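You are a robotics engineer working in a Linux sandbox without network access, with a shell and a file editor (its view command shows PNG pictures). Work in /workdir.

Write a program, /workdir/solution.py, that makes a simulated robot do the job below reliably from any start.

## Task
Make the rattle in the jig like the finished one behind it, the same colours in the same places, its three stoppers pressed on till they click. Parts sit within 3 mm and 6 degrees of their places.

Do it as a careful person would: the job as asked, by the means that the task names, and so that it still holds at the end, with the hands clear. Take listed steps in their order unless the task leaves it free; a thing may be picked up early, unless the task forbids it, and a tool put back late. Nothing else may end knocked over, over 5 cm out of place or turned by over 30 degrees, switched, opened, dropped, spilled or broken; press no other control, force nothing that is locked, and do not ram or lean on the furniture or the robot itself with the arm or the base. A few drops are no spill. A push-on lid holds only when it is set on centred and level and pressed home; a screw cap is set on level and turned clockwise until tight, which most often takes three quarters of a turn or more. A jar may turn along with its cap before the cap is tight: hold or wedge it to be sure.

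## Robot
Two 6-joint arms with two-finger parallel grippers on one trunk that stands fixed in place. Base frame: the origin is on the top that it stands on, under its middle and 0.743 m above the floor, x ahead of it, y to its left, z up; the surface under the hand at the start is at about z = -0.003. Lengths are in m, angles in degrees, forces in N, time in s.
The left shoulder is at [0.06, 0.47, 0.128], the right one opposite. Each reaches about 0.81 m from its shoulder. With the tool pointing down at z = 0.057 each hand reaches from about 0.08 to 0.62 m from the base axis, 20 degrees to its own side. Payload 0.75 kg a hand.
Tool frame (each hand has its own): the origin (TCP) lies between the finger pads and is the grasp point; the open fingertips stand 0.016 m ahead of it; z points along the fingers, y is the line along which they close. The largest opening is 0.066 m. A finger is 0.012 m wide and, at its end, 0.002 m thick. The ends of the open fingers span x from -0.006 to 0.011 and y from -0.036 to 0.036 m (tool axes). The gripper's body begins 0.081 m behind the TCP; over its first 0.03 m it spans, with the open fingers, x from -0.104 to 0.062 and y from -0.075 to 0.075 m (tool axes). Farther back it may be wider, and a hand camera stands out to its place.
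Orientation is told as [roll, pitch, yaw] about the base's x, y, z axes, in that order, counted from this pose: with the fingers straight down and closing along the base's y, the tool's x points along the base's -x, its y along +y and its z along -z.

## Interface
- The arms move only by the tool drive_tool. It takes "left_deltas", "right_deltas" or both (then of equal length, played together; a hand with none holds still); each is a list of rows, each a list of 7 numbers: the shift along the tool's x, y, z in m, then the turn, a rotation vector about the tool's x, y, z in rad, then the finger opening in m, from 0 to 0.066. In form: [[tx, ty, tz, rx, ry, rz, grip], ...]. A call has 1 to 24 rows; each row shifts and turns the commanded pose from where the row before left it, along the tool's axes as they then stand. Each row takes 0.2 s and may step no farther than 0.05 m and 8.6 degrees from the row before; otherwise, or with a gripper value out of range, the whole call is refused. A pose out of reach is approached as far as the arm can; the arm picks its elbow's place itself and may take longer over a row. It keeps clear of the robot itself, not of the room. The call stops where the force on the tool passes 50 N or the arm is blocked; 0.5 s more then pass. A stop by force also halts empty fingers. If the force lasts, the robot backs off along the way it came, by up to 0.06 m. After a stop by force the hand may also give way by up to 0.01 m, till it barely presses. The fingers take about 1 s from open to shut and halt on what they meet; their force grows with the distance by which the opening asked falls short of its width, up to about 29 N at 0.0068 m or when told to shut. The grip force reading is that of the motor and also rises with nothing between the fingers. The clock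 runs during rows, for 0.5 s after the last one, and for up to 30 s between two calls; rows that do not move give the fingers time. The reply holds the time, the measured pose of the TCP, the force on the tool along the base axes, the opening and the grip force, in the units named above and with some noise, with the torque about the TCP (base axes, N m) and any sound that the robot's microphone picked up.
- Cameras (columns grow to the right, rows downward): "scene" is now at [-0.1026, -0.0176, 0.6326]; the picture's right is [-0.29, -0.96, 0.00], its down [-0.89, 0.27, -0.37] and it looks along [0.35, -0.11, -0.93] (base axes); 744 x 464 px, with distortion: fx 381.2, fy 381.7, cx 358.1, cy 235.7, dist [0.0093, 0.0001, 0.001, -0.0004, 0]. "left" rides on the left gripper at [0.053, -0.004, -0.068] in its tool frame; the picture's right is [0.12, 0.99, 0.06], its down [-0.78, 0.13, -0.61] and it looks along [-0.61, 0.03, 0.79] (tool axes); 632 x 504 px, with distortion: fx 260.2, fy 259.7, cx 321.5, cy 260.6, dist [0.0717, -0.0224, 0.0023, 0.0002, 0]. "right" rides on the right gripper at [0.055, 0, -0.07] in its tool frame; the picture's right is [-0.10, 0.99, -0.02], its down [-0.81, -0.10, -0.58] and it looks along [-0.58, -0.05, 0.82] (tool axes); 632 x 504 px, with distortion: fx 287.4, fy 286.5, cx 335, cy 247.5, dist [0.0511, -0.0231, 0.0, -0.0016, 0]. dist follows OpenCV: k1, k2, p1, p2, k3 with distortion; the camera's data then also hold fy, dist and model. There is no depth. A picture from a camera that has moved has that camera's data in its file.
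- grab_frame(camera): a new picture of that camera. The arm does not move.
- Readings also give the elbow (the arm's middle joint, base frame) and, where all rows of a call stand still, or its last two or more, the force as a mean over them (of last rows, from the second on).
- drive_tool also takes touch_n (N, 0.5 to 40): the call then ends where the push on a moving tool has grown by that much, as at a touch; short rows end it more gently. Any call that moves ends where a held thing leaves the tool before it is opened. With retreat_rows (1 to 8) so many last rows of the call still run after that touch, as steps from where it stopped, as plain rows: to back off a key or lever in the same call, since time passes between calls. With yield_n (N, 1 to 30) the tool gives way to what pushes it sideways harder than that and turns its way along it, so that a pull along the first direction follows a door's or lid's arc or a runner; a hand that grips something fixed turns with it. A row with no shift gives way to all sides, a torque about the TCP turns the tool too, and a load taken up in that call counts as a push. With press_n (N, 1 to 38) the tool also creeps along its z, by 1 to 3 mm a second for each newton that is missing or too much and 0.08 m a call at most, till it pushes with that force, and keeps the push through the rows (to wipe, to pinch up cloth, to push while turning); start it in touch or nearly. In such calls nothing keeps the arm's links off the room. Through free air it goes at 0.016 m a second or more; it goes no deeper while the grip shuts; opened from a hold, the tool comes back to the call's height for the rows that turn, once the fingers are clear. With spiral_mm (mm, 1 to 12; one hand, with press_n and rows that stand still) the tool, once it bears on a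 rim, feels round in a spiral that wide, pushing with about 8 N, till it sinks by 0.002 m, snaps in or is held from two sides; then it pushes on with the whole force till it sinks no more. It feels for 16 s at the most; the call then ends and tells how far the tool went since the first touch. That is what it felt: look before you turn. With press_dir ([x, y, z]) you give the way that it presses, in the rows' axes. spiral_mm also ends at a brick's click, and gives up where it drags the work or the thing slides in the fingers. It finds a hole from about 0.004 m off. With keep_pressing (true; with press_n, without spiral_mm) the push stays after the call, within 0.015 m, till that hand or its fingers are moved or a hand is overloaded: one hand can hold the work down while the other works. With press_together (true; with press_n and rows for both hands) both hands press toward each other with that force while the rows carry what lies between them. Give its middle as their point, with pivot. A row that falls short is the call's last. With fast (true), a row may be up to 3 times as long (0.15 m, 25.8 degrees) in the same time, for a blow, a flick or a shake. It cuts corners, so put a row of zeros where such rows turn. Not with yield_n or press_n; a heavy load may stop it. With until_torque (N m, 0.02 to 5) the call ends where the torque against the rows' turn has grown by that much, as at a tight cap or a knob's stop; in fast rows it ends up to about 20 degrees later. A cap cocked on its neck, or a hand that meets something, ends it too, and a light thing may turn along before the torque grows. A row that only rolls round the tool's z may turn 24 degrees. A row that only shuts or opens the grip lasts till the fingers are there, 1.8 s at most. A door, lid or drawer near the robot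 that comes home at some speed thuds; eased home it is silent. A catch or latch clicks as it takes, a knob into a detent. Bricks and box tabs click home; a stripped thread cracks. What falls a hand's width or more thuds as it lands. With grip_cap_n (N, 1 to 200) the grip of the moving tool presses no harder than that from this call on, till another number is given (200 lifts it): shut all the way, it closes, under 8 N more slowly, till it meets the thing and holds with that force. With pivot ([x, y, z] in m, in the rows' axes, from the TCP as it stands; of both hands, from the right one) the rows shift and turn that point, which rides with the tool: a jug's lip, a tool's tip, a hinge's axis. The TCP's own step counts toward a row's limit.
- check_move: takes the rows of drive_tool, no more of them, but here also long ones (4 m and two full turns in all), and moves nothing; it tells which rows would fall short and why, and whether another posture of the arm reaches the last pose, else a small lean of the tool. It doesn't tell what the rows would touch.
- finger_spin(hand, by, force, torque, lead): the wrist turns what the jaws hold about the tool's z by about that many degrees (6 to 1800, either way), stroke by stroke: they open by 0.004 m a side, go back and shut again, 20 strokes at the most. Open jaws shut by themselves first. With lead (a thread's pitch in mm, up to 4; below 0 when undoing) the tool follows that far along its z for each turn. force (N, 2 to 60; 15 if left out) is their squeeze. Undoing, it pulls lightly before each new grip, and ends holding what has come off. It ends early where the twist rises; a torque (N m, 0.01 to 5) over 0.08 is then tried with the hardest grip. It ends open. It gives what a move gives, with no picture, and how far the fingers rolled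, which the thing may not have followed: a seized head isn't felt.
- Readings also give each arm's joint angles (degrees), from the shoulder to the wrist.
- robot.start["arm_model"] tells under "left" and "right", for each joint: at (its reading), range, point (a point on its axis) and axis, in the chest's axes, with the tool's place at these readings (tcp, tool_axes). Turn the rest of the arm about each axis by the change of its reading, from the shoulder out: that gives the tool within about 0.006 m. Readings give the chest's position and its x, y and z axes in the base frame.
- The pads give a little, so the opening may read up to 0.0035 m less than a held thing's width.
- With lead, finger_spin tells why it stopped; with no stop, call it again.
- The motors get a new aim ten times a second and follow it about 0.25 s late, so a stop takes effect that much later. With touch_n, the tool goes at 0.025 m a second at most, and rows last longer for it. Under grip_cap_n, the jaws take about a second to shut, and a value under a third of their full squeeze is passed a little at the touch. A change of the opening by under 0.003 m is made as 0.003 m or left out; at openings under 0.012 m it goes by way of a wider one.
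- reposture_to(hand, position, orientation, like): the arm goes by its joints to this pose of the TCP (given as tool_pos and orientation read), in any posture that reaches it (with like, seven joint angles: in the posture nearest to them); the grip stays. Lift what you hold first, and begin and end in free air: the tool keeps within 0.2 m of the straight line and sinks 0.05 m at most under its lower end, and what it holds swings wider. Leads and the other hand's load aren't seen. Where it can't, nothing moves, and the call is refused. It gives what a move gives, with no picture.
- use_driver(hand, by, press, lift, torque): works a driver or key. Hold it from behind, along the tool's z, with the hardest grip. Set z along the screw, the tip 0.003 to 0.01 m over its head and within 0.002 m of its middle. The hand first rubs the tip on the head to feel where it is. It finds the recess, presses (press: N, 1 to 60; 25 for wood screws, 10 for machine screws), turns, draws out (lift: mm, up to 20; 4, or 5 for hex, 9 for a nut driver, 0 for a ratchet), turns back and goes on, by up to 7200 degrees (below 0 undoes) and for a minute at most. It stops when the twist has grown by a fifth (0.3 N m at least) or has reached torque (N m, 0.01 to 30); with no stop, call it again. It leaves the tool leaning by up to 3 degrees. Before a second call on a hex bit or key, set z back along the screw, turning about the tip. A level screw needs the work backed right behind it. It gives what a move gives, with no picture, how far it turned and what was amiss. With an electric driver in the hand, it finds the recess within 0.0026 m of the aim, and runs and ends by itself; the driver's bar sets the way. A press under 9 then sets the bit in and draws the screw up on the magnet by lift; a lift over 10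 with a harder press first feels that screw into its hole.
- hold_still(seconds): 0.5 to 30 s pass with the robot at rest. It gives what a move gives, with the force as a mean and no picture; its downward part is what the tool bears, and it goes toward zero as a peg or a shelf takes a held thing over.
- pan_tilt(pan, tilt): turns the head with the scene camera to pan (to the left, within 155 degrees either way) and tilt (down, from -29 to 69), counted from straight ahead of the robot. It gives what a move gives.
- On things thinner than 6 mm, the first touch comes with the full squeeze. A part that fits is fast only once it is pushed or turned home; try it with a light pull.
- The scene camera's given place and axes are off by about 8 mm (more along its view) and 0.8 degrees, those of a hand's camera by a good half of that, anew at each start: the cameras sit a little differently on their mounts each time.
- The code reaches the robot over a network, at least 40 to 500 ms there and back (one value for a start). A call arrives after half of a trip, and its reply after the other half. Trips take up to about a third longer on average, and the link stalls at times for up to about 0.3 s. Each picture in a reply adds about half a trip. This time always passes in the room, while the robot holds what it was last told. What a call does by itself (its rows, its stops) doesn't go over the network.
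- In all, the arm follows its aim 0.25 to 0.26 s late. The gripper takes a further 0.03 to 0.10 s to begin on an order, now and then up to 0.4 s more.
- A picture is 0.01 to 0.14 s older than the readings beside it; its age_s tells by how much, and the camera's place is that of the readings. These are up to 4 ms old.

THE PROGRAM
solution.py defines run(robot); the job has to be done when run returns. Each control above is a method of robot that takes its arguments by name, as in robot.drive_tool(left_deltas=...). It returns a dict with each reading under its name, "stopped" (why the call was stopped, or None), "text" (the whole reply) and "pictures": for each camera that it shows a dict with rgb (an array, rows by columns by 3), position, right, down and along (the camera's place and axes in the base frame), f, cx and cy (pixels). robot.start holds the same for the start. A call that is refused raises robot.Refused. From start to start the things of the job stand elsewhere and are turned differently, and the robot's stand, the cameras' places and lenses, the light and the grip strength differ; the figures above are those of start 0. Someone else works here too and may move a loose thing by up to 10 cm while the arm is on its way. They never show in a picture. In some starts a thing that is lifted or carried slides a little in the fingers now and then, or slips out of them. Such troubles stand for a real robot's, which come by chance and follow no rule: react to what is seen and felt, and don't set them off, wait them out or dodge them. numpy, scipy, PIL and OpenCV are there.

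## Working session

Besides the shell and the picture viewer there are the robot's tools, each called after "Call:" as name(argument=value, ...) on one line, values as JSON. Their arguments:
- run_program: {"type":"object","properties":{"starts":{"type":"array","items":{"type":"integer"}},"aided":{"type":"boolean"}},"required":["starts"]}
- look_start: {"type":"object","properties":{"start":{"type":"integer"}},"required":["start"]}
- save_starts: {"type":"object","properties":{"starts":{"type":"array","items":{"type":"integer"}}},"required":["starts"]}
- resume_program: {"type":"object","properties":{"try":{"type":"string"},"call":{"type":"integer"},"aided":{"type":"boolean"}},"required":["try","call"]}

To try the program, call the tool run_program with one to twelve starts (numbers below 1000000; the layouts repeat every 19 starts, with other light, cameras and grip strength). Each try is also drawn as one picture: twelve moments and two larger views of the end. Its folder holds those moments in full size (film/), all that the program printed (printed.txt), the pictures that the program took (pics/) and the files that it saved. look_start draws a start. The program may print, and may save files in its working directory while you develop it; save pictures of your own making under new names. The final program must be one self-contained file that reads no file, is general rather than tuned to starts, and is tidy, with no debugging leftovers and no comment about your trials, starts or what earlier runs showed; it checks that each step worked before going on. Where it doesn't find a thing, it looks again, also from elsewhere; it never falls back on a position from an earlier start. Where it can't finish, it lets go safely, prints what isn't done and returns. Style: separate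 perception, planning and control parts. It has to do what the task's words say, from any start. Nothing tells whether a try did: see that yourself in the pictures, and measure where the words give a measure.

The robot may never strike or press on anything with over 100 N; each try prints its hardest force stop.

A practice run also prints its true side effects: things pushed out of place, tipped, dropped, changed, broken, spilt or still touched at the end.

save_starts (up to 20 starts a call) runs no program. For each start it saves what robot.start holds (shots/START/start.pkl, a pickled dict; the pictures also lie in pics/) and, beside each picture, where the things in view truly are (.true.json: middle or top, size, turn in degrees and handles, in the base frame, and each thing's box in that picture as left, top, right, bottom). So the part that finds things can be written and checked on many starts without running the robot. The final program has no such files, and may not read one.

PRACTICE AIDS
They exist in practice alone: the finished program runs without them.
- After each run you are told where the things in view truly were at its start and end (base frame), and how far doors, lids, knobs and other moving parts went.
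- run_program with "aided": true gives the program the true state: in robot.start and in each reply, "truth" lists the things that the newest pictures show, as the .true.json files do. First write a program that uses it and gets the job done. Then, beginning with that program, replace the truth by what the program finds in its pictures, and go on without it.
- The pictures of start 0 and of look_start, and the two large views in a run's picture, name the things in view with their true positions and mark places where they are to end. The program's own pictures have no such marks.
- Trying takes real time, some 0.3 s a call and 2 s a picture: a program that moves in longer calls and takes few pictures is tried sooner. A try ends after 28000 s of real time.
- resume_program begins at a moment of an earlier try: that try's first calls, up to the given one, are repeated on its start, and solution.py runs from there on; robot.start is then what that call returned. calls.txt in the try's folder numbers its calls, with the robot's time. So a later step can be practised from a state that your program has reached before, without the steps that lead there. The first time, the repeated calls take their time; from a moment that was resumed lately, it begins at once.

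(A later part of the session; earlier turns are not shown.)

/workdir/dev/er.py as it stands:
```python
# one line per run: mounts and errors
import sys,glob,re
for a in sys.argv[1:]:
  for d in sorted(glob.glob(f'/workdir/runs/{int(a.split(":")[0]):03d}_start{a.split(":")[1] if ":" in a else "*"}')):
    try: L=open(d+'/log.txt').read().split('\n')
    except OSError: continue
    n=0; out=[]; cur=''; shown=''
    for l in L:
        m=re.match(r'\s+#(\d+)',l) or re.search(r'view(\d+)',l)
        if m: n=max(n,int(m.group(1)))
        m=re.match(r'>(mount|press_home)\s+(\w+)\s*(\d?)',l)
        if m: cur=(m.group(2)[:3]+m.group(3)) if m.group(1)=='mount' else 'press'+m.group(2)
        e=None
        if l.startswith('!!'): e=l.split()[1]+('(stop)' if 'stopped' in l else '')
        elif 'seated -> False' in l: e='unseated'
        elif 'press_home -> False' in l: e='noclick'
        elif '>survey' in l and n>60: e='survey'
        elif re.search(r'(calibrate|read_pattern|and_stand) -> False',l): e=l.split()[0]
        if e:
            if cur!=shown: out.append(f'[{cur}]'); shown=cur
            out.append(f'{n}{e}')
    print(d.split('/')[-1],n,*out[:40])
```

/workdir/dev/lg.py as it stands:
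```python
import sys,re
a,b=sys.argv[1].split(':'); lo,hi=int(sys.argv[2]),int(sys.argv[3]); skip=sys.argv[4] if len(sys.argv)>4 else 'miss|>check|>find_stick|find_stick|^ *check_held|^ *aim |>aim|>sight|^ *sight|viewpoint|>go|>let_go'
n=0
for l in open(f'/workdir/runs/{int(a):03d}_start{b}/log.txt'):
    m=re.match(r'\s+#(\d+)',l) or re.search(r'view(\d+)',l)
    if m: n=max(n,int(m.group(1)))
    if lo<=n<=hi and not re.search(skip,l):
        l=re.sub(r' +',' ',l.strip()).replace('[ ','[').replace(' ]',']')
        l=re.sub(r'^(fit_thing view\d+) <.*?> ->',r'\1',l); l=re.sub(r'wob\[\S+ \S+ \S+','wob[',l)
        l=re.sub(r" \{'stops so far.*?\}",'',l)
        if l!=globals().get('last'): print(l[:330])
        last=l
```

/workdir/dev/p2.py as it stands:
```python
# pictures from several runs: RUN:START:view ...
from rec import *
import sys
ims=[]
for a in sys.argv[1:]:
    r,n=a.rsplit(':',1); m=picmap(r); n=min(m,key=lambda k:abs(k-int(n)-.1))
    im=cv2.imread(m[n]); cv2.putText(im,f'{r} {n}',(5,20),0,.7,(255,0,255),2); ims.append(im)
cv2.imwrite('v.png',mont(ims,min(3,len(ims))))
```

Call:
run_program(starts=[188,189,190,191,192,193,194,195])

```text
start 188: the program ran to its end; ended at 1677 s after 1154 calls; force stops 0; side effects: none; picture: runs/062_start188/film.png
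truly, at the start (base frame, m): red bottle top middle [0.279, 0.281, 0.021], turned 133.0 degrees; white bead middle [0.47, -0.37, 0.016], turned 32.0 degrees; yellow bottle top middle [0.309, 0.224, 0.021], turned 111.0 degrees; green bottle top middle [0.244, 0.191, 0.021], turned -50.0 degrees; black bead middle [0.206, -0.144, 0.003], turned -58.0 degrees; red bottle top middle [0.339, 0.162, 0.021], turned 101.0 degrees; yellow bottle top middle [0.215, 0.252, 0.021], turned -94.0 degrees; blue bead middle [0.328, -0.26, 0.014], turned 80.0 degrees; green bottle top middle [0.276, 0.132, 0.021], turned -65.0 degrees; stopper middle [0.441, -0.321, 0.016], turned 161.0 degrees; stopper middle [0.404, -0.444, 0.016], turned -118.0 degrees; stopper middle [0.502, -0.431, 0.016], turned -55.0 degrees; finished rattle middle [0.519, -0.072, 0.103], turned -85.0 degrees; rattle stick middle [0.29, -0.091, 0.034], turned -85.0 degrees; bottle top board middle [0.277, 0.207, 0.008], turned -64.0 degrees; bead board middle [0.424, -0.385, 0.004], turned -66.0 degrees
truly, at the end (base frame, m): red bottle top middle [0.293, -0.139, 0.041], turned -6.0 degrees; yellow bottle top middle [0.287, -0.07, 0.041], turned -31.0 degrees; green bottle top middle [0.299, -0.209, 0.041], turned 113.0 degrees; black bead middle [0.293, -0.139, 0.034], turned -96.0 degrees; red bottle top middle [0.288, -0.07, 0.022], turned -11.0 degrees; yellow bottle top middle [0.3, -0.209, 0.022], turned 149.0 degrees; green bottle top middle [0.294, -0.139, 0.022], turned -175.0 degrees; stopper middle [0.294, -0.139, 0.062], turned 178.0 degrees; stopper middle [0.304, -0.208, 0.066], turned -127.0 degrees; stopper middle [0.288, -0.07, 0.062], turned -54.0 degrees; bead board middle [0.424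, -0.385, 0.004], turned -66.0 degrees; bottle top board middle [0.276, 0.209, 0.008], turned -64.0 degrees; rattle stick middle [0.29, -0.091, 0.034], turned -85.0 degrees
Not done: no orange stopper was found. The three pins hold [4, 4, 3] of their 4 parts each.
calls 1154 cpu 177 filled [4, 4, 3] 498close_on 727thread 1152find

start 189: the program ran to its end; ended at 965 s after 691 calls; force stops 0; side effects: none; picture: runs/062_start189/film.png
truly, at the start (base frame, m): red bottle top middle [0.344, 0.164, 0.022], turned 65.0 degrees; white bead middle [0.285, -0.215, 0.006], turned -172.0 degrees; yellow bottle top middle [0.394, 0.27, 0.022], turned -124.0 degrees; green bottle top middle [0.401, 0.137, 0.022], turned 67.0 degrees; black bead middle [0.329, -0.342, 0.006], turned -165.0 degrees; red bottle top middle [0.367, 0.216, 0.022], turned 57.0 degrees; yellow bottle top middle [0.426, 0.191, 0.022], turned -115.0 degrees; blue bead middle [0.329, -0.149, 0.006], turned 40.0 degrees; green bottle top middle [0.45, 0.245, 0.022], turned 64.0 degrees; stopper middle [0.178, -0.214, 0.017], turned -54.0 degrees; stopper middle [0.213, -0.285, 0.017], turned 136.0 degrees; stopper middle [0.219, -0.35, 0.017], turned -8.0 degrees; finished rattle middle [0.485, -0.07, 0.107], turned -95.0 degrees; bottle top board middle [0.397, 0.203, 0.011], turned -114.0 degrees; rattle stick middle [0.255, -0.051, 0.033], turned -95.0 degrees; bead board middle [0.197, -0.299, 0.007], turned -93.0 degrees
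truly, at the end (base frame, m): red bottle top middle [0.257, -0.033, 0.022], turned -78.0 degrees; yellow bottle top middle [0.258, -0.033, 0.039], turned 10.0 degrees; green bottle top middle [0.251, -0.094, 0.022], turned 14.0 degrees; red bottle top middle [0.253, -0.094, 0.039], turned -92.0 degrees; yellow bottle top middle [0.247, -0.155, 0.022], turned 71.0 degrees; green bottle top middle [0.247, -0.155, 0.039], turned -113.0 degrees; stopper middle [0.257, -0.033, 0.058], turned -122.0 degrees; stopper middle [0.252, -0.094, 0.058], turned 44.0 degrees; stopper middle [0.247, -0.155, 0.058], turned -119.0 degrees; bead board middle [0.197, -0.299, 0.007], turned -93.0 degrees; bottle top board middle [0.394, 0.207, 0.011], turned -114.0 degrees
calls 691 cpu 72 filled [4, 4, 4]

start 190: the program ran to its end; ended at 1024 s after 696 calls; force stops 0; side effects: none; picture: runs/062_start190/film.png
truly, at the start (base frame, m): red bottle top middle [0.127, 0.276, 0.021], turned 94.0 degrees; white bead middle [0.169, -0.35, 0.005], turned 107.0 degrees; yellow bottle top middle [0.142, 0.214, 0.021], turned -76.0 degrees; green bottle top middle [0.063, 0.257, 0.021], turned -68.0 degrees; black bead middle [0.358, -0.095, 0.005], turned -108.0 degrees; red bottle top middle [0.08, 0.199, 0.021], turned 112.0 degrees; yellow bottle top middle [0.095, 0.137, 0.021], turned 109.0 degrees; blue bead middle [0.318, -0.485, 0.005], turned -47.0 degrees; green bottle top middle [0.158, 0.154, 0.021], turned 89.0 degrees; stopper middle [0.295, -0.258, 0.017], turned -97.0 degrees; stopper middle [0.259, -0.337, 0.017], turned -16.0 degrees; stopper middle [0.268, -0.42, 0.017], turned 8.0 degrees; finished rattle middle [0.462, -0.057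, 0.105], turned -86.0 degrees; rattle stick middle [0.232, -0.073, 0.034], turned -86.0 degrees; bead board middle [0.267, -0.344, 0.006], turned -79.0 degrees; bottle top board middle [0.112, 0.205, 0.01], turned -75.0 degrees
truly, at the end (base frame, m): red bottle top middle [0.237, -0.118, 0.04], turned -12.0 degrees; yellow bottle top middle [0.241, -0.182, 0.022], turned 111.0 degrees; green bottle top middle [0.241, -0.183, 0.04], turned -158.0 degrees; red bottle top middle [0.233, -0.052, 0.022], turned 22.0 degrees; yellow bottle top middle [0.232, -0.052, 0.04], turned 40.0 degrees; blue bead middle [0.241, -0.182, 0.033], turned -159.0 degrees; green bottle top middle [0.237, -0.117, 0.022], turned -16.0 degrees; stopper middle [0.231, -0.052, 0.06], turned -105.0 degrees; stopper middle [0.24, -0.183, 0.06], turned -44.0 degrees; stopper middle [0.236, -0.117, 0.06], turned 2.0 degrees; bead board middle [0.267, -0.344, 0.006], turned -79.0 degrees; bottle top board middle [0.108, 0.208, 0.01], turned -75.0 degrees; rattle stick middle [0.233, -0.072, 0.034], turned -86.0 degrees
calls 696 cpu 78 filled [4, 4, 4] 187close_on 331sight

start 191: the program ran to its end; ended at 892 s after 663 calls; force stops 0; side effects: none; picture: runs/062_start191/film.png
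truly, at the start (base frame, m): red bottle top middle [0.156, 0.203, 0.019], turned 99.0 degrees; white bead middle [0.214, -0.278, 0.003], turned -5.0 degrees; yellow bottle top middle [0.224, 0.255, 0.019], turned -94.0 degrees; green bottle top middle [0.212, 0.134, 0.019], turned 96.0 degrees; black bead middle [0.286, -0.153, 0.003], turned -164.0 degrees; red bottle top middle [0.149, 0.142, 0.019], turned -99.0 degrees; yellow bottle top middle [0.161, 0.262, 0.019], turned 83.0 degrees; blue bead middle [0.385, -0.374, 0.003], turned 17.0 degrees; green bottle top middle [0.219, 0.197, 0.019], turned 89.0 degrees; stopper middle [0.328, -0.301, 0.014], turned 105.0 degrees; stopper middle [0.373, -0.452, 0.003], turned 50.0 degrees; stopper middle [0.214, -0.551, 0.003], turned -74.0 degrees; finished rattle middle [0.439, -0.118, 0.104], turned -94.0 degrees; rattle stick middle [0.209, -0.104, 0.031], turned -94.0 degrees; bottle top board middle [0.187, 0.199, 0.007], turned -96.0 degrees; bead board middle [0.311, -0.358, 0.004], turned -84.0 degrees
truly, at the end (base frame, m): red bottle top middle [0.206, -0.147, 0.037], turned -4.0 degrees; yellow bottle top middle [0.204, -0.209, 0.019], turned 140.0 degrees; green bottle top middle [0.208, -0.146, 0.019], turned -26.0 degrees; red bottle top middle [0.212, -0.084, 0.019], turned 154.0 degrees; yellow bottle top middle [0.21, -0.085, 0.037], turned -38.0 degrees; blue bead middle [0.203, -0.21, 0.03], turned 15.0 degrees; green bottle top middle [0.203, -0.209, 0.037], turned -33.0 degrees; stopper middle [0.207, -0.147, 0.056], turned 6.0 degrees; stopper middle [0.211, -0.084, 0.056], turned 127.0 degrees; stopper middle [0.203, -0.21, 0.056], turned -82.0 degrees; bead board middle [0.314,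 -0.34, 0.004], turned -85.0 degrees; bottle top board middle [0.187, 0.199, 0.007], turned -96.0 degrees; finished rattle middle [0.439, -0.118, 0.104], turned -94.0 degrees; rattle stick middle [0.21, -0.104, 0.031], turned -94.0 degrees
calls 663 cpu 75 filled [4, 4, 4]

start 192: the program ran to its end; ended at 1127 s after 721 calls; force stops 0; side effects: none; picture: runs/062_start192/film.png
truly, at the start (base frame, m): red bottle top middle [0.362, 0.239, 0.021], turned -72.0 degrees; white bead middle [0.187, -0.338, 0.017], turned 72.0 degrees; yellow bottle top middle [0.302, 0.231, 0.021], turned -74.0 degrees; green bottle top middle [0.368, 0.178, 0.021], turned 108.0 degrees; black bead middle [0.304, -0.263, 0.005], turned -81.0 degrees; red bottle top middle [0.305, 0.173, 0.021], turned 109.0 degrees; yellow bottle top middle [0.373, 0.119, 0.021], turned -72.0 degrees; blue bead middle [0.435, -0.51, 0.005], turned -96.0 degrees; green bottle top middle [0.314, 0.113, 0.021], turned -90.0 degrees; stopper middle [0.243, -0.368, 0.017], turned -177.0 degrees; stopper middle [0.252, -0.429, 0.017], turned -34.0 degrees; stopper middle [0.261, -0.463, 0.017], turned -52.0 degrees; rattle stick middle [0.325, -0.102, 0.033], turned -93.0 degrees; bottle top board middle [0.337, 0.175, 0.01], turned -84.0 degrees; finished rattle middle [0.555, -0.113, 0.106], turned -93.0 degrees; bead board middle [0.243, -0.413, 0.006], turned -88.0 degrees
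truly, at the end (base frame, m): red bottle top middle [0.327, -0.084, 0.022], turned 141.0 degrees; yellow bottle top middle [0.327, -0.083, 0.039], turned 149.0 degrees; green bottle top middle [0.325, -0.144, 0.022], turned -43.0 degrees; black bead middle [0.325, -0.145, 0.033], turned 2.0 degrees; red bottle top middle [0.323, -0.145, 0.039], turned -27.0 degrees; yellow bottle top middle [0.321, -0.206, 0.022], turned 151.0 degrees; blue bead middle [0.322, -0.207, 0.033], turned -96.0 degrees; green bottle top middle [0.322, -0.207, 0.039], turned -44.0 degrees; stopper middle [0.321, -0.207, 0.058], turned 154.0 degrees; stopper middle [0.327, -0.083, 0.058], turned -49.0 degrees; stopper middle [0.324, -0.145, 0.058], turned -43.0 degrees; bead board middle [0.243, -0.413, 0.006], turned -88.0 degrees; bottle top board middle [0.336, 0.177, 0.01], turned -84.0 degrees; rattle stick middle [0.326, -0.102, 0.033], turned -93.0 degrees
calls 721 cpu 72 filled [4, 4, 4] 322sight

start 193: the program ran to its end; ended at 985 s after 700 calls; force stops 0; side effects: none; picture: runs/062_start193/film.png
truly, at the start (base frame, m): red bottle top middle [0.245, 0.157, 0.022], turned 65.0 degrees; white bead middle [0.251, -0.415, 0.005], turned -178.0 degrees; yellow bottle top middle [0.305, 0.221, 0.022], turned -107.0 degrees; green bottle top middle [0.243, 0.218, 0.022], turned 91.0 degrees; black bead middle [0.402, -0.295, 0.005], turned 116.0 degrees; red bottle top middle [0.241, 0.277, 0.022], turned 84.0 degrees; yellow bottle top middle [0.301, 0.282, 0.022], turned 117.0 degrees; blue bead middle [0.413, -0.473, 0.005], turned -2.0 degrees; green bottle top middle [0.309, 0.162, 0.022], turned -88.0 degrees; stopper middle [0.334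, -0.244, 0.005], turned 46.0 degrees; stopper middle [0.345, -0.358, 0.017], turned -154.0 degrees; stopper middle [0.364, -0.455, 0.017], turned -165.0 degrees; finished rattle middle [0.503, -0.055, 0.106], turned -84.0 degrees; rattle stick middle [0.273, -0.077, 0.033], turned -84.0 degrees; bottle top board middle [0.275, 0.219, 0.01], turned -87.0 degrees; bead board middle [0.322, -0.376, 0.006], turned -83.0 degrees
truly, at the end (base frame, m): red bottle top middle [0.273, -0.057, 0.022], turned -51.0 degrees; yellow bottle top middle [0.285, -0.183, 0.022], turned 115.0 degrees; green bottle top middle [0.283, -0.183, 0.04], turned -30.0 degrees; black bead middle [0.279, -0.12, 0.033], turned 96.0 degrees; red bottle top middle [0.278, -0.12, 0.04], turned -42.0 degrees; yellow bottle top middle [0.272, -0.056, 0.04], turned -20.0 degrees; blue bead middle [0.284, -0.183, 0.033], turned 5.0 degrees; green bottle top middle [0.279, -0.12, 0.022], turned 143.0 degrees; stopper middle [0.278, -0.12, 0.059], turned -39.0 degrees; stopper middle [0.272, -0.057, 0.059], turned 125.0 degrees; stopper middle [0.284, -0.183, 0.059], turned -157.0 degrees; bead board middle [0.322, -0.376, 0.006], turned -83.0 degrees; bottle top board middle [0.273, 0.221, 0.01], turned -87.0 degrees; rattle stick middle [0.274, -0.076, 0.033], turned -85.0 degrees
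calls 700 cpu 70 filled [4, 4, 4] 261sight

start 194: the program ran to its end; ended at 860 s after 679 calls; force stops 0; side effects: none; picture: runs/062_start194/film.png
truly, at the start (base frame, m): red bottle top middle [0.357, 0.355, 0.014], turned 73.0 degrees; white bead middle [0.187, -0.366, -0.002], turned 88.0 degrees; yellow bottle top middle [0.419, 0.297, 0.014], turned 93.0 degrees; green bottle top middle [0.359, 0.296, 0.014], turned -81.0 degrees; black bead middle [0.165, -0.209, -0.002], turned 60.0 degrees; red bottle top middle [0.419, 0.357, 0.014], turned 87.0 degrees; yellow bottle top middle [0.36, 0.237, 0.014], turned 88.0 degrees; blue bead middle [0.37, -0.265, -0.002], turned -117.0 degrees; green bottle top middle [0.421, 0.239, 0.014], turned -87.0 degrees; stopper middle [0.303, -0.202, 0.009], turned 116.0 degrees; stopper middle [0.304, -0.306, 0.009], turned -29.0 degrees; stopper middle [0.302, -0.425, -0.002], turned 3.0 degrees; rattle stick middle [0.253, -0.004, 0.025], turned -89.0 degrees; finished rattle middle [0.483, -0.001, 0.099], turned -89.0 degrees; bottle top board middle [0.389, 0.297, 0.003], turned -89.0 degrees; bead board middle [0.278, -0.284, -0.001], turned -87.0 degrees
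truly, at the end (base frame, m): red bottle top middle [0.253, -0.046, 0.031], turned -85.0 degrees; white bead middle [0.253, 0.015, 0.025], turned 49.0 degrees; yellow bottle top middle [0.255, -0.108, 0.014], turned -71.0 degrees; green bottle top middle [0.254, -0.109, 0.031], turned 129.0 degrees; black bead middle [0.255, -0.047, 0.025], turned 0.0 degrees; red bottle top middle [0.254, 0.015, 0.014], turned -72.0 degrees; yellow bottle top middle [0.253, 0.015, 0.031], turned -55.0 degrees; blue bead middle [0.256, -0.109, 0.025], turned -153.0 degrees; green bottle top middle [0.254, -0.047, 0.014], turned 85.0 degrees; stopper middle [0.253, 0.015, 0.05], turned -8.0 degrees; stopper middle [0.254, -0.047, 0.05], turned -73.0 degrees; stopper middle [0.255, -0.109, 0.05], turned -119.0 degrees; bead board middle [0.278, -0.284, -0.001], turned -87.0 degrees; bottle top board middle [0.389, 0.297, 0.003], turned -89.0 degrees
calls 679 cpu 73 filled [4, 4, 4]

start 195: the program ran to its end; ended at 870 s after 721 calls; force stops 0; side effects: none; picture: runs/062_start195/film.png
truly, at the start (base frame, m): red bottle top middle [0.372, 0.191, 0.021], turned 20.0 degrees; white bead middle [0.429, -0.54, 0.004], turned 91.0 degrees; yellow bottle top middle [0.277, 0.112, 0.021], turned -131.0 degrees; green bottle top middle [0.332, 0.241, 0.021], turned -141.0 degrees; black bead middle [0.524, -0.484, 0.004], turned 80.0 degrees; red bottle top middle [0.326, 0.152, 0.021], turned 40.0 degrees; yellow bottle top middle [0.284, 0.203, 0.021], turned 17.0 degrees; blue bead middle [0.329, -0.333, 0.004], turned -32.0 degrees; green bottle top middle [0.237, 0.162, 0.021], turned 38.0 degrees; stopper middle [0.262, -0.347, 0.016],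 turned -148.0 degrees; stopper middle [0.293, -0.378, 0.016], turned -180.0 degrees; stopper middle [0.356, -0.462, 0.016], turned 121.0 degrees; rattle stick middle [0.388, -0.109, 0.033], turned -89.0 degrees; bottle top board middle [0.306, 0.177, 0.009], turned -141.0 degrees; finished rattle middle [0.619, -0.106, 0.105], turned -89.0 degrees; bead board middle [0.282, -0.403, 0.005], turned -61.0 degrees
truly, at the end (base frame, m): red bottle top middle [0.39, -0.154, 0.039], turned -107.0 degrees; yellow bottle top middle [0.391, -0.219, 0.021], turned 108.0 degrees; green bottle top middle [0.391, -0.218, 0.039], turned 73.0 degrees; black bead middle [0.39, -0.154, 0.032], turned 90.0 degrees; red bottle top middle [0.389, -0.089, 0.021], turned -89.0 degrees; yellow bottle top middle [0.389, -0.089, 0.039], turned -108.0 degrees; green bottle top middle [0.39, -0.154, 0.021], turned -78.0 degrees; stopper middle [0.389, -0.154, 0.059], turned 180.0 degrees; stopper middle [0.39, -0.219, 0.059], turned -177.0 degrees; stopper middle [0.388, -0.089, 0.059], turned 120.0 degrees; bead board middle [0.282, -0.403, 0.005], turned -61.0 degrees; bottle top board middle [0.305, 0.178, 0.009], turned -141.0 degrees; rattle stick middle [0.388, -0.109, 0.033], turned -89.0 degrees
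calls 721 cpu 63 filled [4, 4, 4]
```

```bash
cd /workdir; cp -r src /tmp/src_061; cd dev; python3 er.py 62 2>&1 | tail -30
```

```text
062_start188 1154 [whi0] 260survey [gre2] 498close_on [ora2] 666survey 727thread 741unseated 793unseated 799survey 815survey 825survey 841survey 1151find
062_start189 691 [yel0] 369survey
062_start190 696 [yel2] 187close_on [blu2] 331sight
062_start191 663 [ora2] 626survey
062_start192 721 61survey [bla1] 322sight
062_start193 700 [whi0] 261sight
062_start194 679 68survey [ora2] 620survey
062_start195 721 62survey
```

```bash
cd /workdir/dev; python3 lg.py 62:188 680 800 | cut -c1-200 | head -150; ls ../runs/062_start188/pics | wc -l
```

```text
fit_thing view680 <orange [405.3 -446. 16.7] ax[0.6 0.1 57.3] q1.00> 64/64 sw0.04 0.0s
#681 t922 r n1 [403. -440.5 43.7] [0.6, -1.6, 92.4] F [3.1, 1.1, 5.8] w31.3>30.9/0.0
#682 t923 r n4 [404.1 -440.7 27.2] [0.6, -1.6, 92.3] F [2.7, 0.2, 6.3] w31.3>30.9/0.0
fit_thing view683 <orange [405.2 -446.2 16.7] ax[0.8 0.9 57.3] q0.95> 61/64 sw-0.00 0.0s
straddled orange [-0. 1. -6.1] ax [-0.8 -0.9 -57.3]
>close_on <orange [405.7 -445.8 16.9] ax[0.5 0. 57.3] q4.00> [20] 0.0027
#684 t925 r n3 [403.9 -441.2 26.5] [0.6, -1.6, 92.3] F [-0.5, 1.6, 3.9] w10.3>16.3/18.0 {'grip_cap_n': 20}
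#685 t926 r n3 [403.9 -441.2 26.5] [0.6, -1.6, 92.3] F [0.0, -0.6, 5.3] w10.3>16.3/17.8 {'grip_cap_n': 20}
#686 t928 r n4 [403.6 -441. 54.4] [1.1, -1.9, 92.5] F [-0.5, 1.4, -9.0] w10.3>16.3/17.9
fit_thing view687 <orange [406.3 -446. 44.] ax[5.6 -2.7 57.] q0.87> 26/29 sw-0.41 0.0s
held <orange [2.6 -0.8 10.] ax[2.7 -4.9 -57.] q0.87>
>thread 2
travel bias*10 [2. -5.4 0.3 -2.6 1.5 1.8]
#688 t932 r n18 [309.1 -209.2 118.1] [-3.8, 4.0, 2.6] F [-8.6, -10.1, -3.3] w10.3>16.3/18.1
#689 t933 r n2 [311. -207.4 100.3] [-4.0, 4.2, 2.3] F [1.2, 1.1, 4.7] w10.3>16.3/18.0
go -> [314.2 -210.1 98.6]y5t[-2.3 -5.1] 0.1s
fit_thing view690 <orange [312.8 -209.6 90.] ax[1.6 2.7 57.2] q0.93> 28/29 sw0.29 0.0s
held <orange [2.4 -0.4 9.5] ax[0.7 -2.3 -57.3] q0.93>
learn_from_jig view690 None -> [295.1 -96.5 -5.9]y-85t[-0.1 -0.1] 156/192 wob[ 0.2 0.2 -0. 1.2 1.3 0.4] tab-6.1 s1.080 0.1s
aim-pose [-7.1 -3.5 -19.5]
#691 t935 r n2 [304.1 -209.7 88.7] [-3.9, 4.3, 2.2] F [11.1, 10.8, -0.3] w10.3>16.3/18.3
#692 t936 r n1 [303.3 -212.6 83.6] [-4.2, 4.1, 2.1] F [2.3, 2.4, 5.4] w10.3>16.3/17.5
#693 t937 r n1 [304.3 -212.2 83.1] [-3.9, 3.8, 2.1] F [1.5, 0.5, 5.3] w10.3>16.3/17.7
fit_thing view694 <orange [305.7 -214.4 73.5] ax[1.8 3.1 57.2] q0.93> 28/28 sw0.12 0.0s
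held <orange [2.5 -0.2 9.4] ax[0.1 -1.8 -57.3] q0.93>
learn_from_jig view694 None -> [294.9 -96.7 -5.9]y-85t[-0. 0.] 116/132 wob[ 0.1 0.2 0.2 1.2 1.3 0.4] tab-6.1 s1.080 0.1s
aim-pose [-0.3 1. -2.2]
#695 t938 r n1 [303.6 -211.4 82.7] [-3.8, 4.0, 2.0] F [-4.7, -5.5, 1.0] w10.3>16.3/18.4
#696 t939 r n2 [304.3 -210.2 81.7] [-3.6, 3.8, 2.3] F [0.0, -0.9, 5.4] w10.3>16.3/18.5
#697 t941 r n6 [307.1 -210.4 78.2] [-3.2, 2.7, 2.4] F [5.6, 3.1, 21.8] w10.3>16.3/18.8
fit_thing view698 <orange [308.1 -212.2 70.1] ax[3.8 3.6 57.1] q0.90> 27/28 sw1.19 0.0s
held <orange [3.1 -0.4 7.8] ax[-3.1 -0.8 -57.2] q0.90>
learn_from_jig view698 None -> [294.9 -96.7 -5.9]y-85t[-0. 0.] 122/126 wob[ 0.1 0.1 0.2 1.3 1.3 0.4] tab-6.1 s1.080 0.1s
aim-pose [-2.4 -0.9 1.]
#699 t942 r n1 [305.9 -210.5 78.1] [-3.2, 3.0, 2.3] F [3.6, 2.2, -3.2] w10.3>16.3/18.0
#700 t943 r n2 [302.7 -212.3 83.6] [-4.1, 3.5, 2.3] F [1.6, 0.4, -8.4] w10.3>16.3/17.9
#701 t944 r n1 [304.3 -211. 84.8] [-3.6, 2.9, 2.3] F [2.2, 2.5, -5.7] w10.3>16.3/18.2
#702 t945 r n1 [305.8 -211. 82.9] [-3.0, 2.6, 2.3] F [7.9, 10.2, -1.4] w10.3>16.3/18.2
fit_thing view703 <orange [306.3 -213. 75.6] ax[6.8 4.1 56.7] q0.93> 28/28 sw0.66 0.0s
held <orange [3.4 -0.3 6.9] ax[-6.2 -0.3 -57.] q0.93>
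learn_from_jig view703 None -> [294.6 -97. -5.9]y-85t[-0. 0.] 117/130 wob[ -0.1 0.2 0.2 1.4 1.2 0.4] tab-6.0 s1.080 0.1s
aim-pose [-0.7 -0.6 -4.5]
#704 t946 r n1 [305.4 -211.5 82.6] [-3.1, 2.7, 2.3] F [8.8, 8.0, -2.5] w10.3>16.3/18.0
#705 t948 r n4 [305.4 -211.5 78.8] [-3.2, 2.5, 2.3] F [2.2, 0.7, 5.9] w10.3>16.3/18.1
#706 t950 r n6 [306.6 -211.1 75.7] [-2.4, 2.1, 2.5] F [4.0, 2.9, 21.1] w10.3>16.4/19.1
fit_thing view707 <orange [307.2 -212.7 69.] ax[5.9 3.8 56.9] q0.77> 23/27 sw0.46 0.0s
fit_thing view707 <orange [307.2 -212.7 69.] ax[5.9 3.9 56.9] q0.77> 23/27 sw0.46 0.0s
fit_thing view707 <sunlit orange [307.3 -212.5 69.1] ax[8.6 5.6 56.4] q0.70> 37/53 sw0.08 0.0s
held <orange [3.5 -0.3 6.3] ax[-5.8 0.1 -57.] q0.77>
learn_from_jig view707 None -> [294.7 -96.8 -6.]y-85t[-0. 0.] 118/124 wob[ 0.1 -0. 0.2 1.4 1.2 0.4] tab-6.0 s1.080 0.1s
aim-pose [-1.3 -0.5 2.1]
#708 t951 r n1 [305.4 -211.8 76.3] [-2.6, 2.6, 2.4] F [-2.9, -2.9, -5.4] w10.3>16.3/18.2
#709 t952 r n2 [303.9 -212.7 83.] [-3.0, 2.5, 2.4] F [0.4, -0.7, -9.0] w10.3>16.3/18.0
#710 t953 r n1 [305.8 -211. 82.9] [-2.3, 2.0, 2.4] F [6.4, 9.8, 1.7] w10.3>16.3/18.2
#711 t954 r n1 [304.8 -212.8 79.4] [-2.3, 2.1, 2.4] F [4.9, 4.5, 3.8] w10.3>16.3/17.9
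fit_thing view712 <orange [305. -214.4 73.] ax[5.1 3.9 56.9] q0.77> 23/27 sw0.31 0.0s
fit_thing view712 <orange [305. -214.4 73.] ax[5.1 3.9 56.9] q0.77> 23/27 sw0.32 0.0s
fit_thing view712 <sunlit orange [305.2 -214.1 72.8] ax[9.5 7.7 56.] q0.74> 39/53 sw-0.08 0.0s
held <orange [3.6 -0.2 6.] ax[-5. 0.3 -57.1] q0.77>
learn_from_jig view712 None -> [294.4 -96.9 -5.8]y-85t[0. 0.] 145/155 wob[ -0.1 0.1 0.2 1.4 1.2 0.4] tab-6.0 s1.080 0.1s
aim-pose [0.3 1. -1.9]
#713 t955 r n1 [305. -212.7 79.2] [-2.2, 2.0, 2.4] F [0.3, -0.5, 3.6] w10.3>16.3/18.0
#714 t956 r n1 [305.4 -210.9 79.] [-1.9, 1.9, 2.8] F [0.3, 1.7, 3.0] w10.3>16.3/17.9
#715 t956 r n1 [304.6 -211.7 78.8] [-2.1, 2.1, 2.8] F [-3.3, -2.6, 0.5] w10.3>16.3/18.0
#716 t958 r n2 [305.6 -211.3 76.1] [-2.3, 2.0, 2.3] F [-0.5, -1.5, 4.5] w10.3>16.3/18.2
#717 t959 r n5 [306.8 -210.2 75.2] [-2.0, 1.7, 2.3] F [2.6, 1.0, 21.0] w10.3>16.3/18.0
fit_thing view718 <orange [307. -211.8 69.1] ax[4.4 4.1 57.] q0.73> 22/27 sw0.25 0.0s
fit_thing view718 <sunlit orange [307.3 -211.7 68.8] ax[9.2 6.4 56.2] q0.72> 39/54 sw-0.10 0.0s
held <orange [3.8 -0.2 5.8] ax[-4.7 0.8 -57.1] q0.73>
learn_from_jig view718 None -> [294.6 -96.8 -5.8]y-85t[0. 0.] 119/124 wob[ 0.1 -0. 0.2 1.4 1.2 0.4] tab-6.0 s1.080 0.1s
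aim-pose [-1.5 -1.6 2.1]
#719 t960 r n1 [306.3 -209.9 75.2] [-1.9, 1.8, 2.3] F [-0.9, -0.7, -5.7] w10.3>16.1/18.2
#720 t962 r n2 [303.7 -213.4 84.] [-2.4, 2.3, 2.3] F [-0.2, 0.0, -7.9] w10.3>16.1/17.6
#721 t962 r n1 [305.1 -210.5 83.2] [-2.0, 1.6, 2.5] F [0.1, 0.5, 4.6] w10.3>16.1/17.7
#722 t963 r n1 [305. -211.9 79.5] [-1.8, 1.6, 2.5] F [1.2, 2.4, 5.8] w10.3>16.1/17.6
fit_thing view723 <orange [305.3 -213.7 73.7] ax[4. 4.8 57.] q0.80> 24/27 sw0.16 0.0s
fit_thing view723 <orange [305.3 -213.7 73.7] ax[4.1 4.9 56.9] q0.80> 24/27 sw0.16 0.0s
fit_thing view723 <sunlit orange [305.6 -213.6 73.3] ax[9.8 6.7 56.1] q0.69> 37/54 sw-0.19 0.0s
held <orange [3.8 -0.1 5.7] ax[-4.5 1.8 -57.1] q0.80>
learn_from_jig view723 None -> [294.5 -97.1 -5.6]y-85t[0. 0.] 148/159 wob[ 0. 0.3 0.3 1.4 1.2 0.4] tab-5.9 s1.080 0.1s
aim-pose [0.2 -0.1 -2.2]
#724 t965 r n3 [306.3 -212.6 76.8] [-1.7, 1.6, 2.5] F [0.9, 2.6, 6.1] w10.3>16.1/17.9
#725 t967 r n5 [307.4 -211.3 73.8] [-1.4, 0.7, 2.5] F [2.2, -0.4, 18.6] w10.3>16.1/17.7
fit_thing view726 <orange [308.2 -212.5 67.5] ax[3.1 4.3 57.1] q0.63> 19/27 sw-0.45 0.0s
fit_thing view726 <orange [308.2 -212.4 67.5] ax[3.1 4.3 57.1] q0.60> 18/27 sw-0.48 0.0s
fit_thing view726 <sunlit orange [308.1 -212.4 67.6] ax[2.8 5.4 57.] q0.46> 24/52 sw-0.32 0.0s
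held <orange [3.8 -0.1 5.7] ax[-4.5 1.8 -57.1] q0.80>
learn_from_jig view726 None -> [294.9 -96.8 -5.7]y-85t[0. 0.] 123/127 wob[ 0.2 0. 0.2 1.4 1.2 0.4] tab-5.9 s1.080 0.1s
aim-pose [-2.1 -0.7 3.5]
#727 t968 r n1 [306. -210.8 75.3] [-1.6, 1.1, 2.2] F [-4.7, -5.4, -4.5] w10.3>16.1/17.9
!! thread Mishap('the part does not go on the pin')
>recover
#728 t969 r n4 [304. -212.3 100.9] [-2.2, 1.8, 2.4] F [0.6, 0.0, -8.9] w10.3>16.1/17.7
>set_down
>lay
travel bias*10 [0.1 -1.5 -2.9 -0.7 3.1 -0.6]
#729 t973 r n14 [149.7 -115.4 87.] [3.6, -4.1, 73.2] F [3.5, 8.1, 2.4] w10.3>16.1/17.7
#730 t974 r n4 [146.1 -117. 32.1] [3.5, -4.1, 73.0] F [0.8, 2.5, 5.9] w10.3>16.1/17.5
go -> [151. -116.8 30.6]y76t[-0.6 4.8] 0.1s
#731 t975 r n1 [148.2 -116.4 19.1] [3.4, -3.9, 73.1] F [0.4, 3.2, 5.2] w10.3>16.1/17.4
#732 t976 r n3 [149.7 -117.6 13.8] [3.5, -3.9, 72.8] F [-0.3, 2.9, 18.0] w10.3>16.1/17.6
#733 t978 r n3 [148.2 -117.5 11.6] [3.7, -3.8, 72.7] F [-1.3, 2.5, 11.8] w29.3>28.3/0.1 {'grip_cap_n': 200}
#734 t979 r n4 [150.2 -121. 33.] [3.4, -3.5, 72.8] F [-0.2, -0.8, -9.0] w29.3>29.1/0.1
>mount orange 2
>seated orange 2 0.7
learn_from_jig view735 None -> None 49/58 wob[ -0.1 0.6 0.1 1.4 1.2 0.4] tab-5.4 s1.080 0.1s
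learn_from_jig view735 arr -> None 49/58 wob[ -0.1 0.6 0.1 1.4 1.2 0.4] tab-5.4 s1.080 0.2s
travel bias*10 [1.2 -1.1 -3.8 2. 6.8 0.3]
#736 t983 r n12 [308.5 -215.9 126.6] [1.7, 1.4, 25.5] F [-0.8, 0.2, -8.3] w66.0>66.0/0.1
#737 t984 r n1 [311.1 -215.1 126.3] [1.9, 1.0, 25.5] F [-6.5, -5.7, 1.1] w66.0>66.0/0.1
go -> [314.4 -217. 124.1]y27t[0. 0.] 0.0s
learn_from_jig view738 None -> [294.8 -95.9 -5.9]y-85t[0. 0.1] 211/270 wob[ 0.1 -0.3 0.2 0.7 1.6 0.5] tab-5.8 s1.080 0.1s
fit_thing view738 <orange [306.1 -213.5 75.3] ax[0.7 1. 57.3] q0.22> 14/64 sw0.65 0.0s
fit_thing view738 <orange [305. -213.7 56.7] ax[-3.1 3. 57.1] q0.33> 21/64 sw-0.80 0.0s
fit_thing view738 <sunlit orange [305.1 -213.3 59.] ax[1.5 -0.7 57.3] q0.33> 32/96 sw-0.80 0.0s
travel bias*10 [1.3 3.3 -2.6 -1.8 2.4 1.2]
#739 t988 r n11 [305.3 -220.8 124.2] [0.1, 1.8, -20.3] F [9.2, 10.0, 0.5] w66.0>66.0/0.1
#740 t988 r n1 [303.6 -222.9 124.3] [0.1, 2.0, -20.2] F [9.5, 10.7, 1.2] w66.0>66.0/0.0
go -> [307.8 -224.2 124.1]y-18t[0. 0.] 0.0s
learn_from_jig view741 None -> [295. -96.1 -5.8]y-85t[0. -0.] 203/247 wob[ -0.2 0.1 -0. 0.9 2.1 0.6] tab-5.9 s1.080 0.1s
fit_thing view741 <orange [307. -211.6 72.4] ax[-0.1 1.5 57.3] q0.20> 13/64 sw0.08 0.0s
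fit_thing view741 <orange [305.3 -213.6 56.3] ax[-3.4 -1.6 57.2] q0.17> 11/64 sw-1.10 0.0s
fit_thing view741 <sunlit orange [305. -214. 58.1] ax[1.6 -2.6 57.2] q0.32> 31/96 sw-1.09 0.0s
seated -> False 1.3s
mount -> False 1.3s
>mount orange 2
>find orange
>inspect [151.1 -120.1 4.6]
travel bias*10 [-1.1 -2.1 2.3 1.2 0.6 -0.2]
#742 t992 r n14 [152.9 -91.5 74.3] [1.4, 1.6, 37.7] F [-2.9, -12.7, -2.1] w66.0>66.0/0.1
#743 t993 r n1 [149.7 -91. 71.3] [0.8, 1.7, 38.5] F [-0.1, -2.3, 4.0] w66.0>66.0/0.1
go -> [154. -90.3 71.9]y40t[0. 0.] 0.0s
travel bias*10 [1.7 -2.2 4.1 -0.3 -1.8 -0.]
#745 t995 r n6 [186.1 -135.6 73.9] [1.3, 1.1, 38.3] F [4.5, 13.9, -1.6] w66.0>66.0/0.1
#746 t996 r n1 [188.8 -136.6 72.6] [1.3, 1.4, 38.3] F [-4.4, -10.2, -0.8] w66.0>66.0/0.1
go -> [192.9 -136. 71.9]y40t[0. 0.] 0.0s
locate_part view744 orange [149.1 -126.1 8.1] -> <orange [148.8 -126.4 3.7] ax[0.2 0.4 57.3] q0.93> 57/64 sw-0.31 0.1s
fit_thing view747 <orange [148.6 -126.2 4.5] ax[0.6 -3.2 57.2] q0.80> 51/64 sw-0.56 0.0s
inspect -> [<orange [148.6 -126.2 4.5] ax[0.6 -3.2 57.2] q2.90>] 1.9s
find -> <orange [148.6 -126.2 4.5] ax[0.6 -3.2 57.2] q4.00> 1.9s
>pick <orange [148.6 -126.2 4.5] ax[0.6 -3.2 57.2] q4.00>
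>approach <orange [148.6 -126.2 4.5] ax[0.6 -3.2 57.2] q4.00>
travel bias*10 [-4.3 2.8 1. 0.2 -0.3 -4.1]
#748 t1002 r n9 [151.2 -126. 54.6] [0.0, 1.8, 3.1] F [1.1, 2.3, 5.5] w31.3>30.9/0.1
#749 t1003 r n2 [147.3 -127.7 38.7] [-0.2, 1.8, 2.7] F [0.8, 2.7, 5.5] w31.3>30.9/0.0
go -> [151.3 -125.9 37.4]y5t[0. 0.] 0.0s
approach -> <grasp [151.3 -125.9 15.4]y5t[0. 0.] w31 c0.0> 0.6s
fit_thing view750 <orange [148.6 -126.9 4.3] ax[0.7 -0.6 57.3] q0.98> 63/64 sw-0.34 0.0s
#751 t1004 r n1 [148.2 -127.1 30.9] [0.1, 1.8, 2.5] F [-1.0, 2.3, 5.8] w31.3>30.9/0.1
#752 t1005 r n4 [148.2 -126.7 14.4] [-0.2, 1.4, 2.8] F [1.9, 2.3, 6.1] w31.3>30.9/0.1
596
```

```bash
cd /workdir/dev; python3 lg.py 62:188 752 800 | cut -c1-200 | head -90; python3 p2.py 62:188:694 62:188:698 62:188:703 62:188:718
```

```text
#752 t1005 r n4 [148.2 -126.7 14.4] [-0.2, 1.4, 2.8] F [1.9, 2.3, 6.1] w31.3>30.9/0.1
fit_thing view753 <orange [149. -126.9 3.5] ax[0.9 0.2 57.3] q0.86> 55/64 sw-0.43 0.0s
straddled orange [-0.5 -0.9 -5.5] ax [-1.2 0. -57.3]
>close_on <orange [148.6 -126.2 4.5] ax[0.6 -3.2 57.2] q4.00> [20] 0.0027
#754 t1007 r n3 [148. -126.6 13.6] [-0.3, 1.4, 2.9] F [2.0, 8.2, 10.5] w10.3>16.4/18.5 {'grip_cap_n': 20}
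#755 t1008 r n3 [148.1 -126.5 13.5] [-0.2, 1.4, 2.9] F [1.9, 7.6, 10.7] w10.3>16.4/18.7 {'grip_cap_n': 20}
#756 t1010 r n4 [147.1 -128.6 40.] [-0.6, 1.7, 2.9] F [-0.2, -0.8, -8.7] w10.3>16.4/18.6
fit_thing view757 <orange [148.1 -128.2 30.] ax[1. 0.2 57.3] q0.97> 29/29 sw-0.16 0.0s
held <orange [2.2 -0.1 9.9] ax[-1.1 -0.5 -57.3] q0.97>
>thread 2
travel bias*10 [-2.6 -3.9 0.1 2. 2.7 -0.9]
#758 t1014 r n13 [310.5 -209.5 102.3] [1.0, 0.6, 2.2] F [-2.7, -1.8, 2.6] w10.3>16.4/19.4
#759 t1014 r n1 [309.7 -211.1 100.] [0.4, 0.4, 2.2] F [2.2, 1.0, 5.4] w10.3>16.4/18.6
go -> [313.2 -211.7 98.9]y4t[1.1 -0.4] 0.1s
fit_thing view760 <orange [311.1 -212.5 89.7] ax[-0.1 -0. 57.3] q0.90> 27/29 sw0.03 0.0s
held <orange [2.3 -0.1 9.8] ax[-1.2 -0.6 -57.3] q0.90>
learn_from_jig view760 None -> [294.6 -96.4 -6.]y-85t[0. -0.] 186/232 wob[ -0.2 0.1 -0.2 0.9 1.6 0.5] tab-5.9 s1.080 0.1s
aim-pose [-6.5 -1.1 -18.8]
#761 t1016 r n2 [302.6 -212.5 91.] [0.3, 0.5, 2.2] F [10.9, 9.9, -0.6] w10.3>16.4/19.0
#762 t1017 r n1 [303.5 -212.4 84.3] [0.5, 0.2, 2.1] F [-0.1, 0.3, 4.1] w10.3>16.4/18.3
fit_thing view763 <orange [305.3 -213.9 73.] ax[-0. -0.3 57.3] q0.97> 29/29 sw0.02 0.0s
held <orange [2.3 -0.1 9.8] ax[-1.3 -0.8 -57.3] q0.97>
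learn_from_jig view763 None -> [294.8 -96.5 -6.1]y-85t[-0. 0.] 160/167 wob[ -0. 0.1 -0.1 0.9 1.6 0.5] tab-5.9 s1.080 0.1s
aim-pose [-0. -0.1 -3.1]
#764 t1018 r n3 [304.4 -213.2 82.3] [0.4, 0.3, 2.1] F [1.3, 1.0, 11.6] w10.3>16.4/19.1
#765 t1020 r n6 [307.9 -211.9 78.7] [1.1, -1.0, 2.2] F [4.8, -1.3, 20.9] w10.3>16.3/18.5
fit_thing view766 <orange [309. -213.1 70.] ax[1.3 -0.3 57.3] q0.87> 26/28 sw1.23 0.0s
held <orange [2.9 -0.3 8.2] ax[-4. -0.1 -57.2] q0.87>
learn_from_jig view766 None -> [294.8 -96.2 -5.7]y-85t[0. -0.] 161/169 wob[ 0.1 0.1 0.2 0.8 1.6 0.5] tab-5.9 s1.080 0.1s
aim-pose [-3.5 -0.3 1.1]
#767 t1021 r n1 [307.1 -211.6 78.6] [1.1, -0.8, 2.0] F [-1.3, -2.0, -2.0] w10.3>16.1/17.8
#768 t1022 r n2 [300.3 -213.8 82.9] [0.3, 0.4, 2.5] F [1.3, 0.6, -7.9] w10.3>16.1/18.1
#769 t1023 r n1 [303.9 -211.6 85.2] [1.3, -1.1, 2.2] F [9.0, 12.0, -0.4] w10.3>16.1/18.1
#770 t1024 r n1 [304.6 -212.3 84.1] [1.2, -1.3, 2.2] F [-0.4, 1.2, 4.3] w10.3>16.1/18.7
fit_thing view771 <orange [305.7 -213.4 75.4] ax[5. 1.2 57.1] q0.87> 26/28 sw0.59 0.0s
held <orange [3.1 -0. 7.5] ax[-8. 1. -56.7] q0.87>
learn_from_jig view771 None -> [294.7 -96. -6.3]y-85t[0. 0.1] 163/175 wob[ -0.2 -0. -0.2 0.6 1.7 0.5] tab-5.9 s1.080 0.1s
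aim-pose [0.3 0.3 -5.5]
#772 t1025 r n1 [305.3 -212.2 79.9] [0.9, -1.1, 2.2] F [-0.9, 0.2, 5.0] w10.3>16.1/18.1
#773 t1026 r n2 [304.9 -210.9 77.9] [1.2, -1.3, 2.2] F [3.3, 0.7, 7.7] w10.3>16.1/18.2
#774 t1028 r n5 [306.8 -210.4 75.] [1.9, -2.1, 2.0] F [4.6, 3.9, 18.0] w10.3>16.3/17.7
fit_thing view775 <orange [308. -211.4 67.5] ax[3.9 1.2 57.2] q0.70> 21/28 sw0.09 0.0s
fit_thing view775 <sunlit orange [308.2 -211.2 67.2] ax[6.7 2.3 56.9] q0.52> 28/54 sw-0.18 0.0s
held <orange [3.1 -0. 7.5] ax[-8. 1. -56.7] q0.87>
learn_from_jig view775 None -> [294.8 -95.9 -5.6]y-85t[0. -0.] 160/165 wob[ -0. 0.1 0.2 0.5 1.7 0.5] tab-5.9 s1.080 0.1s
aim-pose [-1.8 -2. 4.]
#776 t1029 r n1 [304.3 -212.3 75.8] [1.3, -1.2, 2.0] F [-0.6, 0.1, -7.5] w10.3>16.1/17.8
#777 t1030 r n2 [304.8 -212. 89.3] [1.6, -2.0, 2.3] F [-0.6, -1.1, -9.0] w10.3>16.1/17.9
#778 t1031 r n1 [304. -212.1 83.4] [2.2, -2.4, 2.0] F [1.8, 1.4, 5.4] w10.3>16.1/18.3
fit_thing view779 <orange [305.5 -212.9 75.7] ax[3.4 0.7 57.2] q0.70> 21/28 sw0.03 0.0s
fit_thing view779 <sunlit orange [305.4 -212.9 75.7] ax[1.9 -0.3 57.3] q0.57> 30/53 sw0.03 0.0s
held <orange [3.1 -0. 7.5] ax[-8. 1. -56.7] q0.87>
learn_from_jig view779 None -> [294.7 -96. -5.8]y-85t[-0.1 -0.] 185/190 wob[ -0.2 0.1 0.1 0.6 1.7 0.5] tab-5.9 s1.080 0.1s
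aim-pose [0.7 -0.4 -4.5]
#780 t1033 r n1 [305.1 -213.2 82.7] [2.2, -2.5, 1.9] F [1.1, 0.0, 5.6] w10.3>16.1/17.4
#781 t1034 r n1 [304.7 -212.9 82.6] [2.2, -2.4, 1.8] F [-2.1, -1.1, 4.0] w10.3>16.1/17.2
#782 t1035 r n3 [305.4 -211.6 77.3] [2.1, -2.3, 2.0] F [-1.4, -1.9, 3.8] w10.3>16.1/17.7
#783 t1036 r n5 [305.8 -211.2 73.2] [2.9, -3.1, 2.2] F [2.8, 6.0, 19.3] w10.3>16.1/17.6
fit_thing view784 <orange [307.1 -211.9 65.9] ax[0.4 -0.1 57.3] q0.73> 22/28 sw0.12 0.0s
fit_thing view784 <sunlit orange [307.1 -211.8 66.] ax[0.8 0.7 57.3] q0.53> 28/53 sw0.03 0.0s
held <orange [2.9 -0.2 7.2] ax[-5.2 1.9 -57.] q0.73>
learn_from_jig view784 None -> [294.8 -96.2 -5.7]y-85t[-0. 0.] 153/159 wob[ -0. 0.2 0.2 0.6 1.7 0.5] tab-5.8 s1.080 0.1s
aim-pose [-1.6 -1.6 5.6]
#785 t1038 r n3 [306.1 -212.6 69.4] [2.5, -2.7, 2.0] F [0.9, 1.5, 5.1] w29.3>29.1/0.1 {'grip_cap_n': 200}
#786 t1040 r n4 [305.4 -213.2 90.9] [2.3, -2.4, 2.0] F [0.4, -0.6, -9.2] w29.3>29.1/0.0
>seated orange 2 0.35
learn_from_jig view787 None -> [294.8 -96. -5.5]y-85t[-0.1 -0.] 202/249 wob[ -0. 0.1 0.3 0.6 1.7 0.5] tab-5.8 s1.080 0.1s
fit_thing view787 <orange [305.6 -211.5 68.4] ax[2.3 0.4 57.3] q0.73> 47/64 sw0.12 0.0s
fit_thing view787 <orange [305.6 -211.5 68.4] ax[2.3 0.5 57.3] q0.72> 46/64 sw0.11 0.0s
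fit_thing view787 <sunlit orange [304.9 -213.2 64.8] ax[1.1 -4.8 57.1] q0.16> 15/96 sw-0.23 0.0s
travel bias*10 [0.4 -2.3 0.8 -0.4 2. -0.4]
#788 t1044 r n14 [310.4 -214. 123.9] [1.9, 1.1, 25.3] F [-9.6, -8.5, -3.8] w66.0>66.0/0.0
#789 t1045 r n1 [309.9 -216.4 125.] [1.4, 1.5, 25.8] F [-0.8, -1.3, -3.2] w66.0>66.0/0.0
go -> [314.4 -217. 124.2]y27t[0. 0.] 0.0s
learn_from_jig view790 None -> [295. -96.3 -6.]y-85t[-0. 0.1] 228/286 wob[ 0.1 0.1 0. 0.6 1.7 0.5] tab-5.8 s1.080 0.1s
fit_thing view790 <orange [305.3 -212.3 70.6] ax[5.3 -1.3 57.] q0.64> 41/64 sw0.44 0.0s
fit_thing view790 <orange [305.3 -212.3 70.6] ax[5.2 -1.2 57.] q0.67> 43/64 sw0.46 0.0s
fit_thing view790 <sunlit orange [305.2 -212.3 65.3] ax[-2.5 -0.8 57.2] q0.32> 31/96 sw0.09 0.0s
travel bias*10 [-0.5 -3.8 1.4 -2. 1.1 -0.1]
#791 t1048 r n11 [304.7 -224. 126.3] [0.4, 1.5, -20.5] F [11.5, 9.7, 0.8] w66.0>66.0/0.0
#792 t1049 r n1 [302.8 -221.8 125.5] [0.5, 2.0, -20.1] F [-7.2, -7.9, -0.6] w66.0>66.0/0.1
go -> [307.8 -224.1 124.2]y-18t[0. 0.] 0.0s
learn_from_jig view793 None -> [294.7 -96. -6.4]y-85t[-0. 0.] 194/250 wob[ -0.2 0.1 -0.5 0.6 1.7 0.5] tab-5.8 s1.080 0.1s
fit_thing view793 <orange [305.6 -211.4 67.9] ax[5.9 1.2 57.] q0.78> 50/64 sw1.00 0.0s
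fit_thing view793 <orange [305.6 -211.3 68.] ax[5.9 2.1 57.] q0.80> 51/64 sw1.00 0.0s
fit_thing view793 <sunlit orange [304.9 -212.6 64.2] ax[-3.4 -5.9 56.9] q0.42> 40/96 sw0.89 0.0s
seated -> False 0.7s
mount -> False 4.8s
>mount orange 2
>find orange
```

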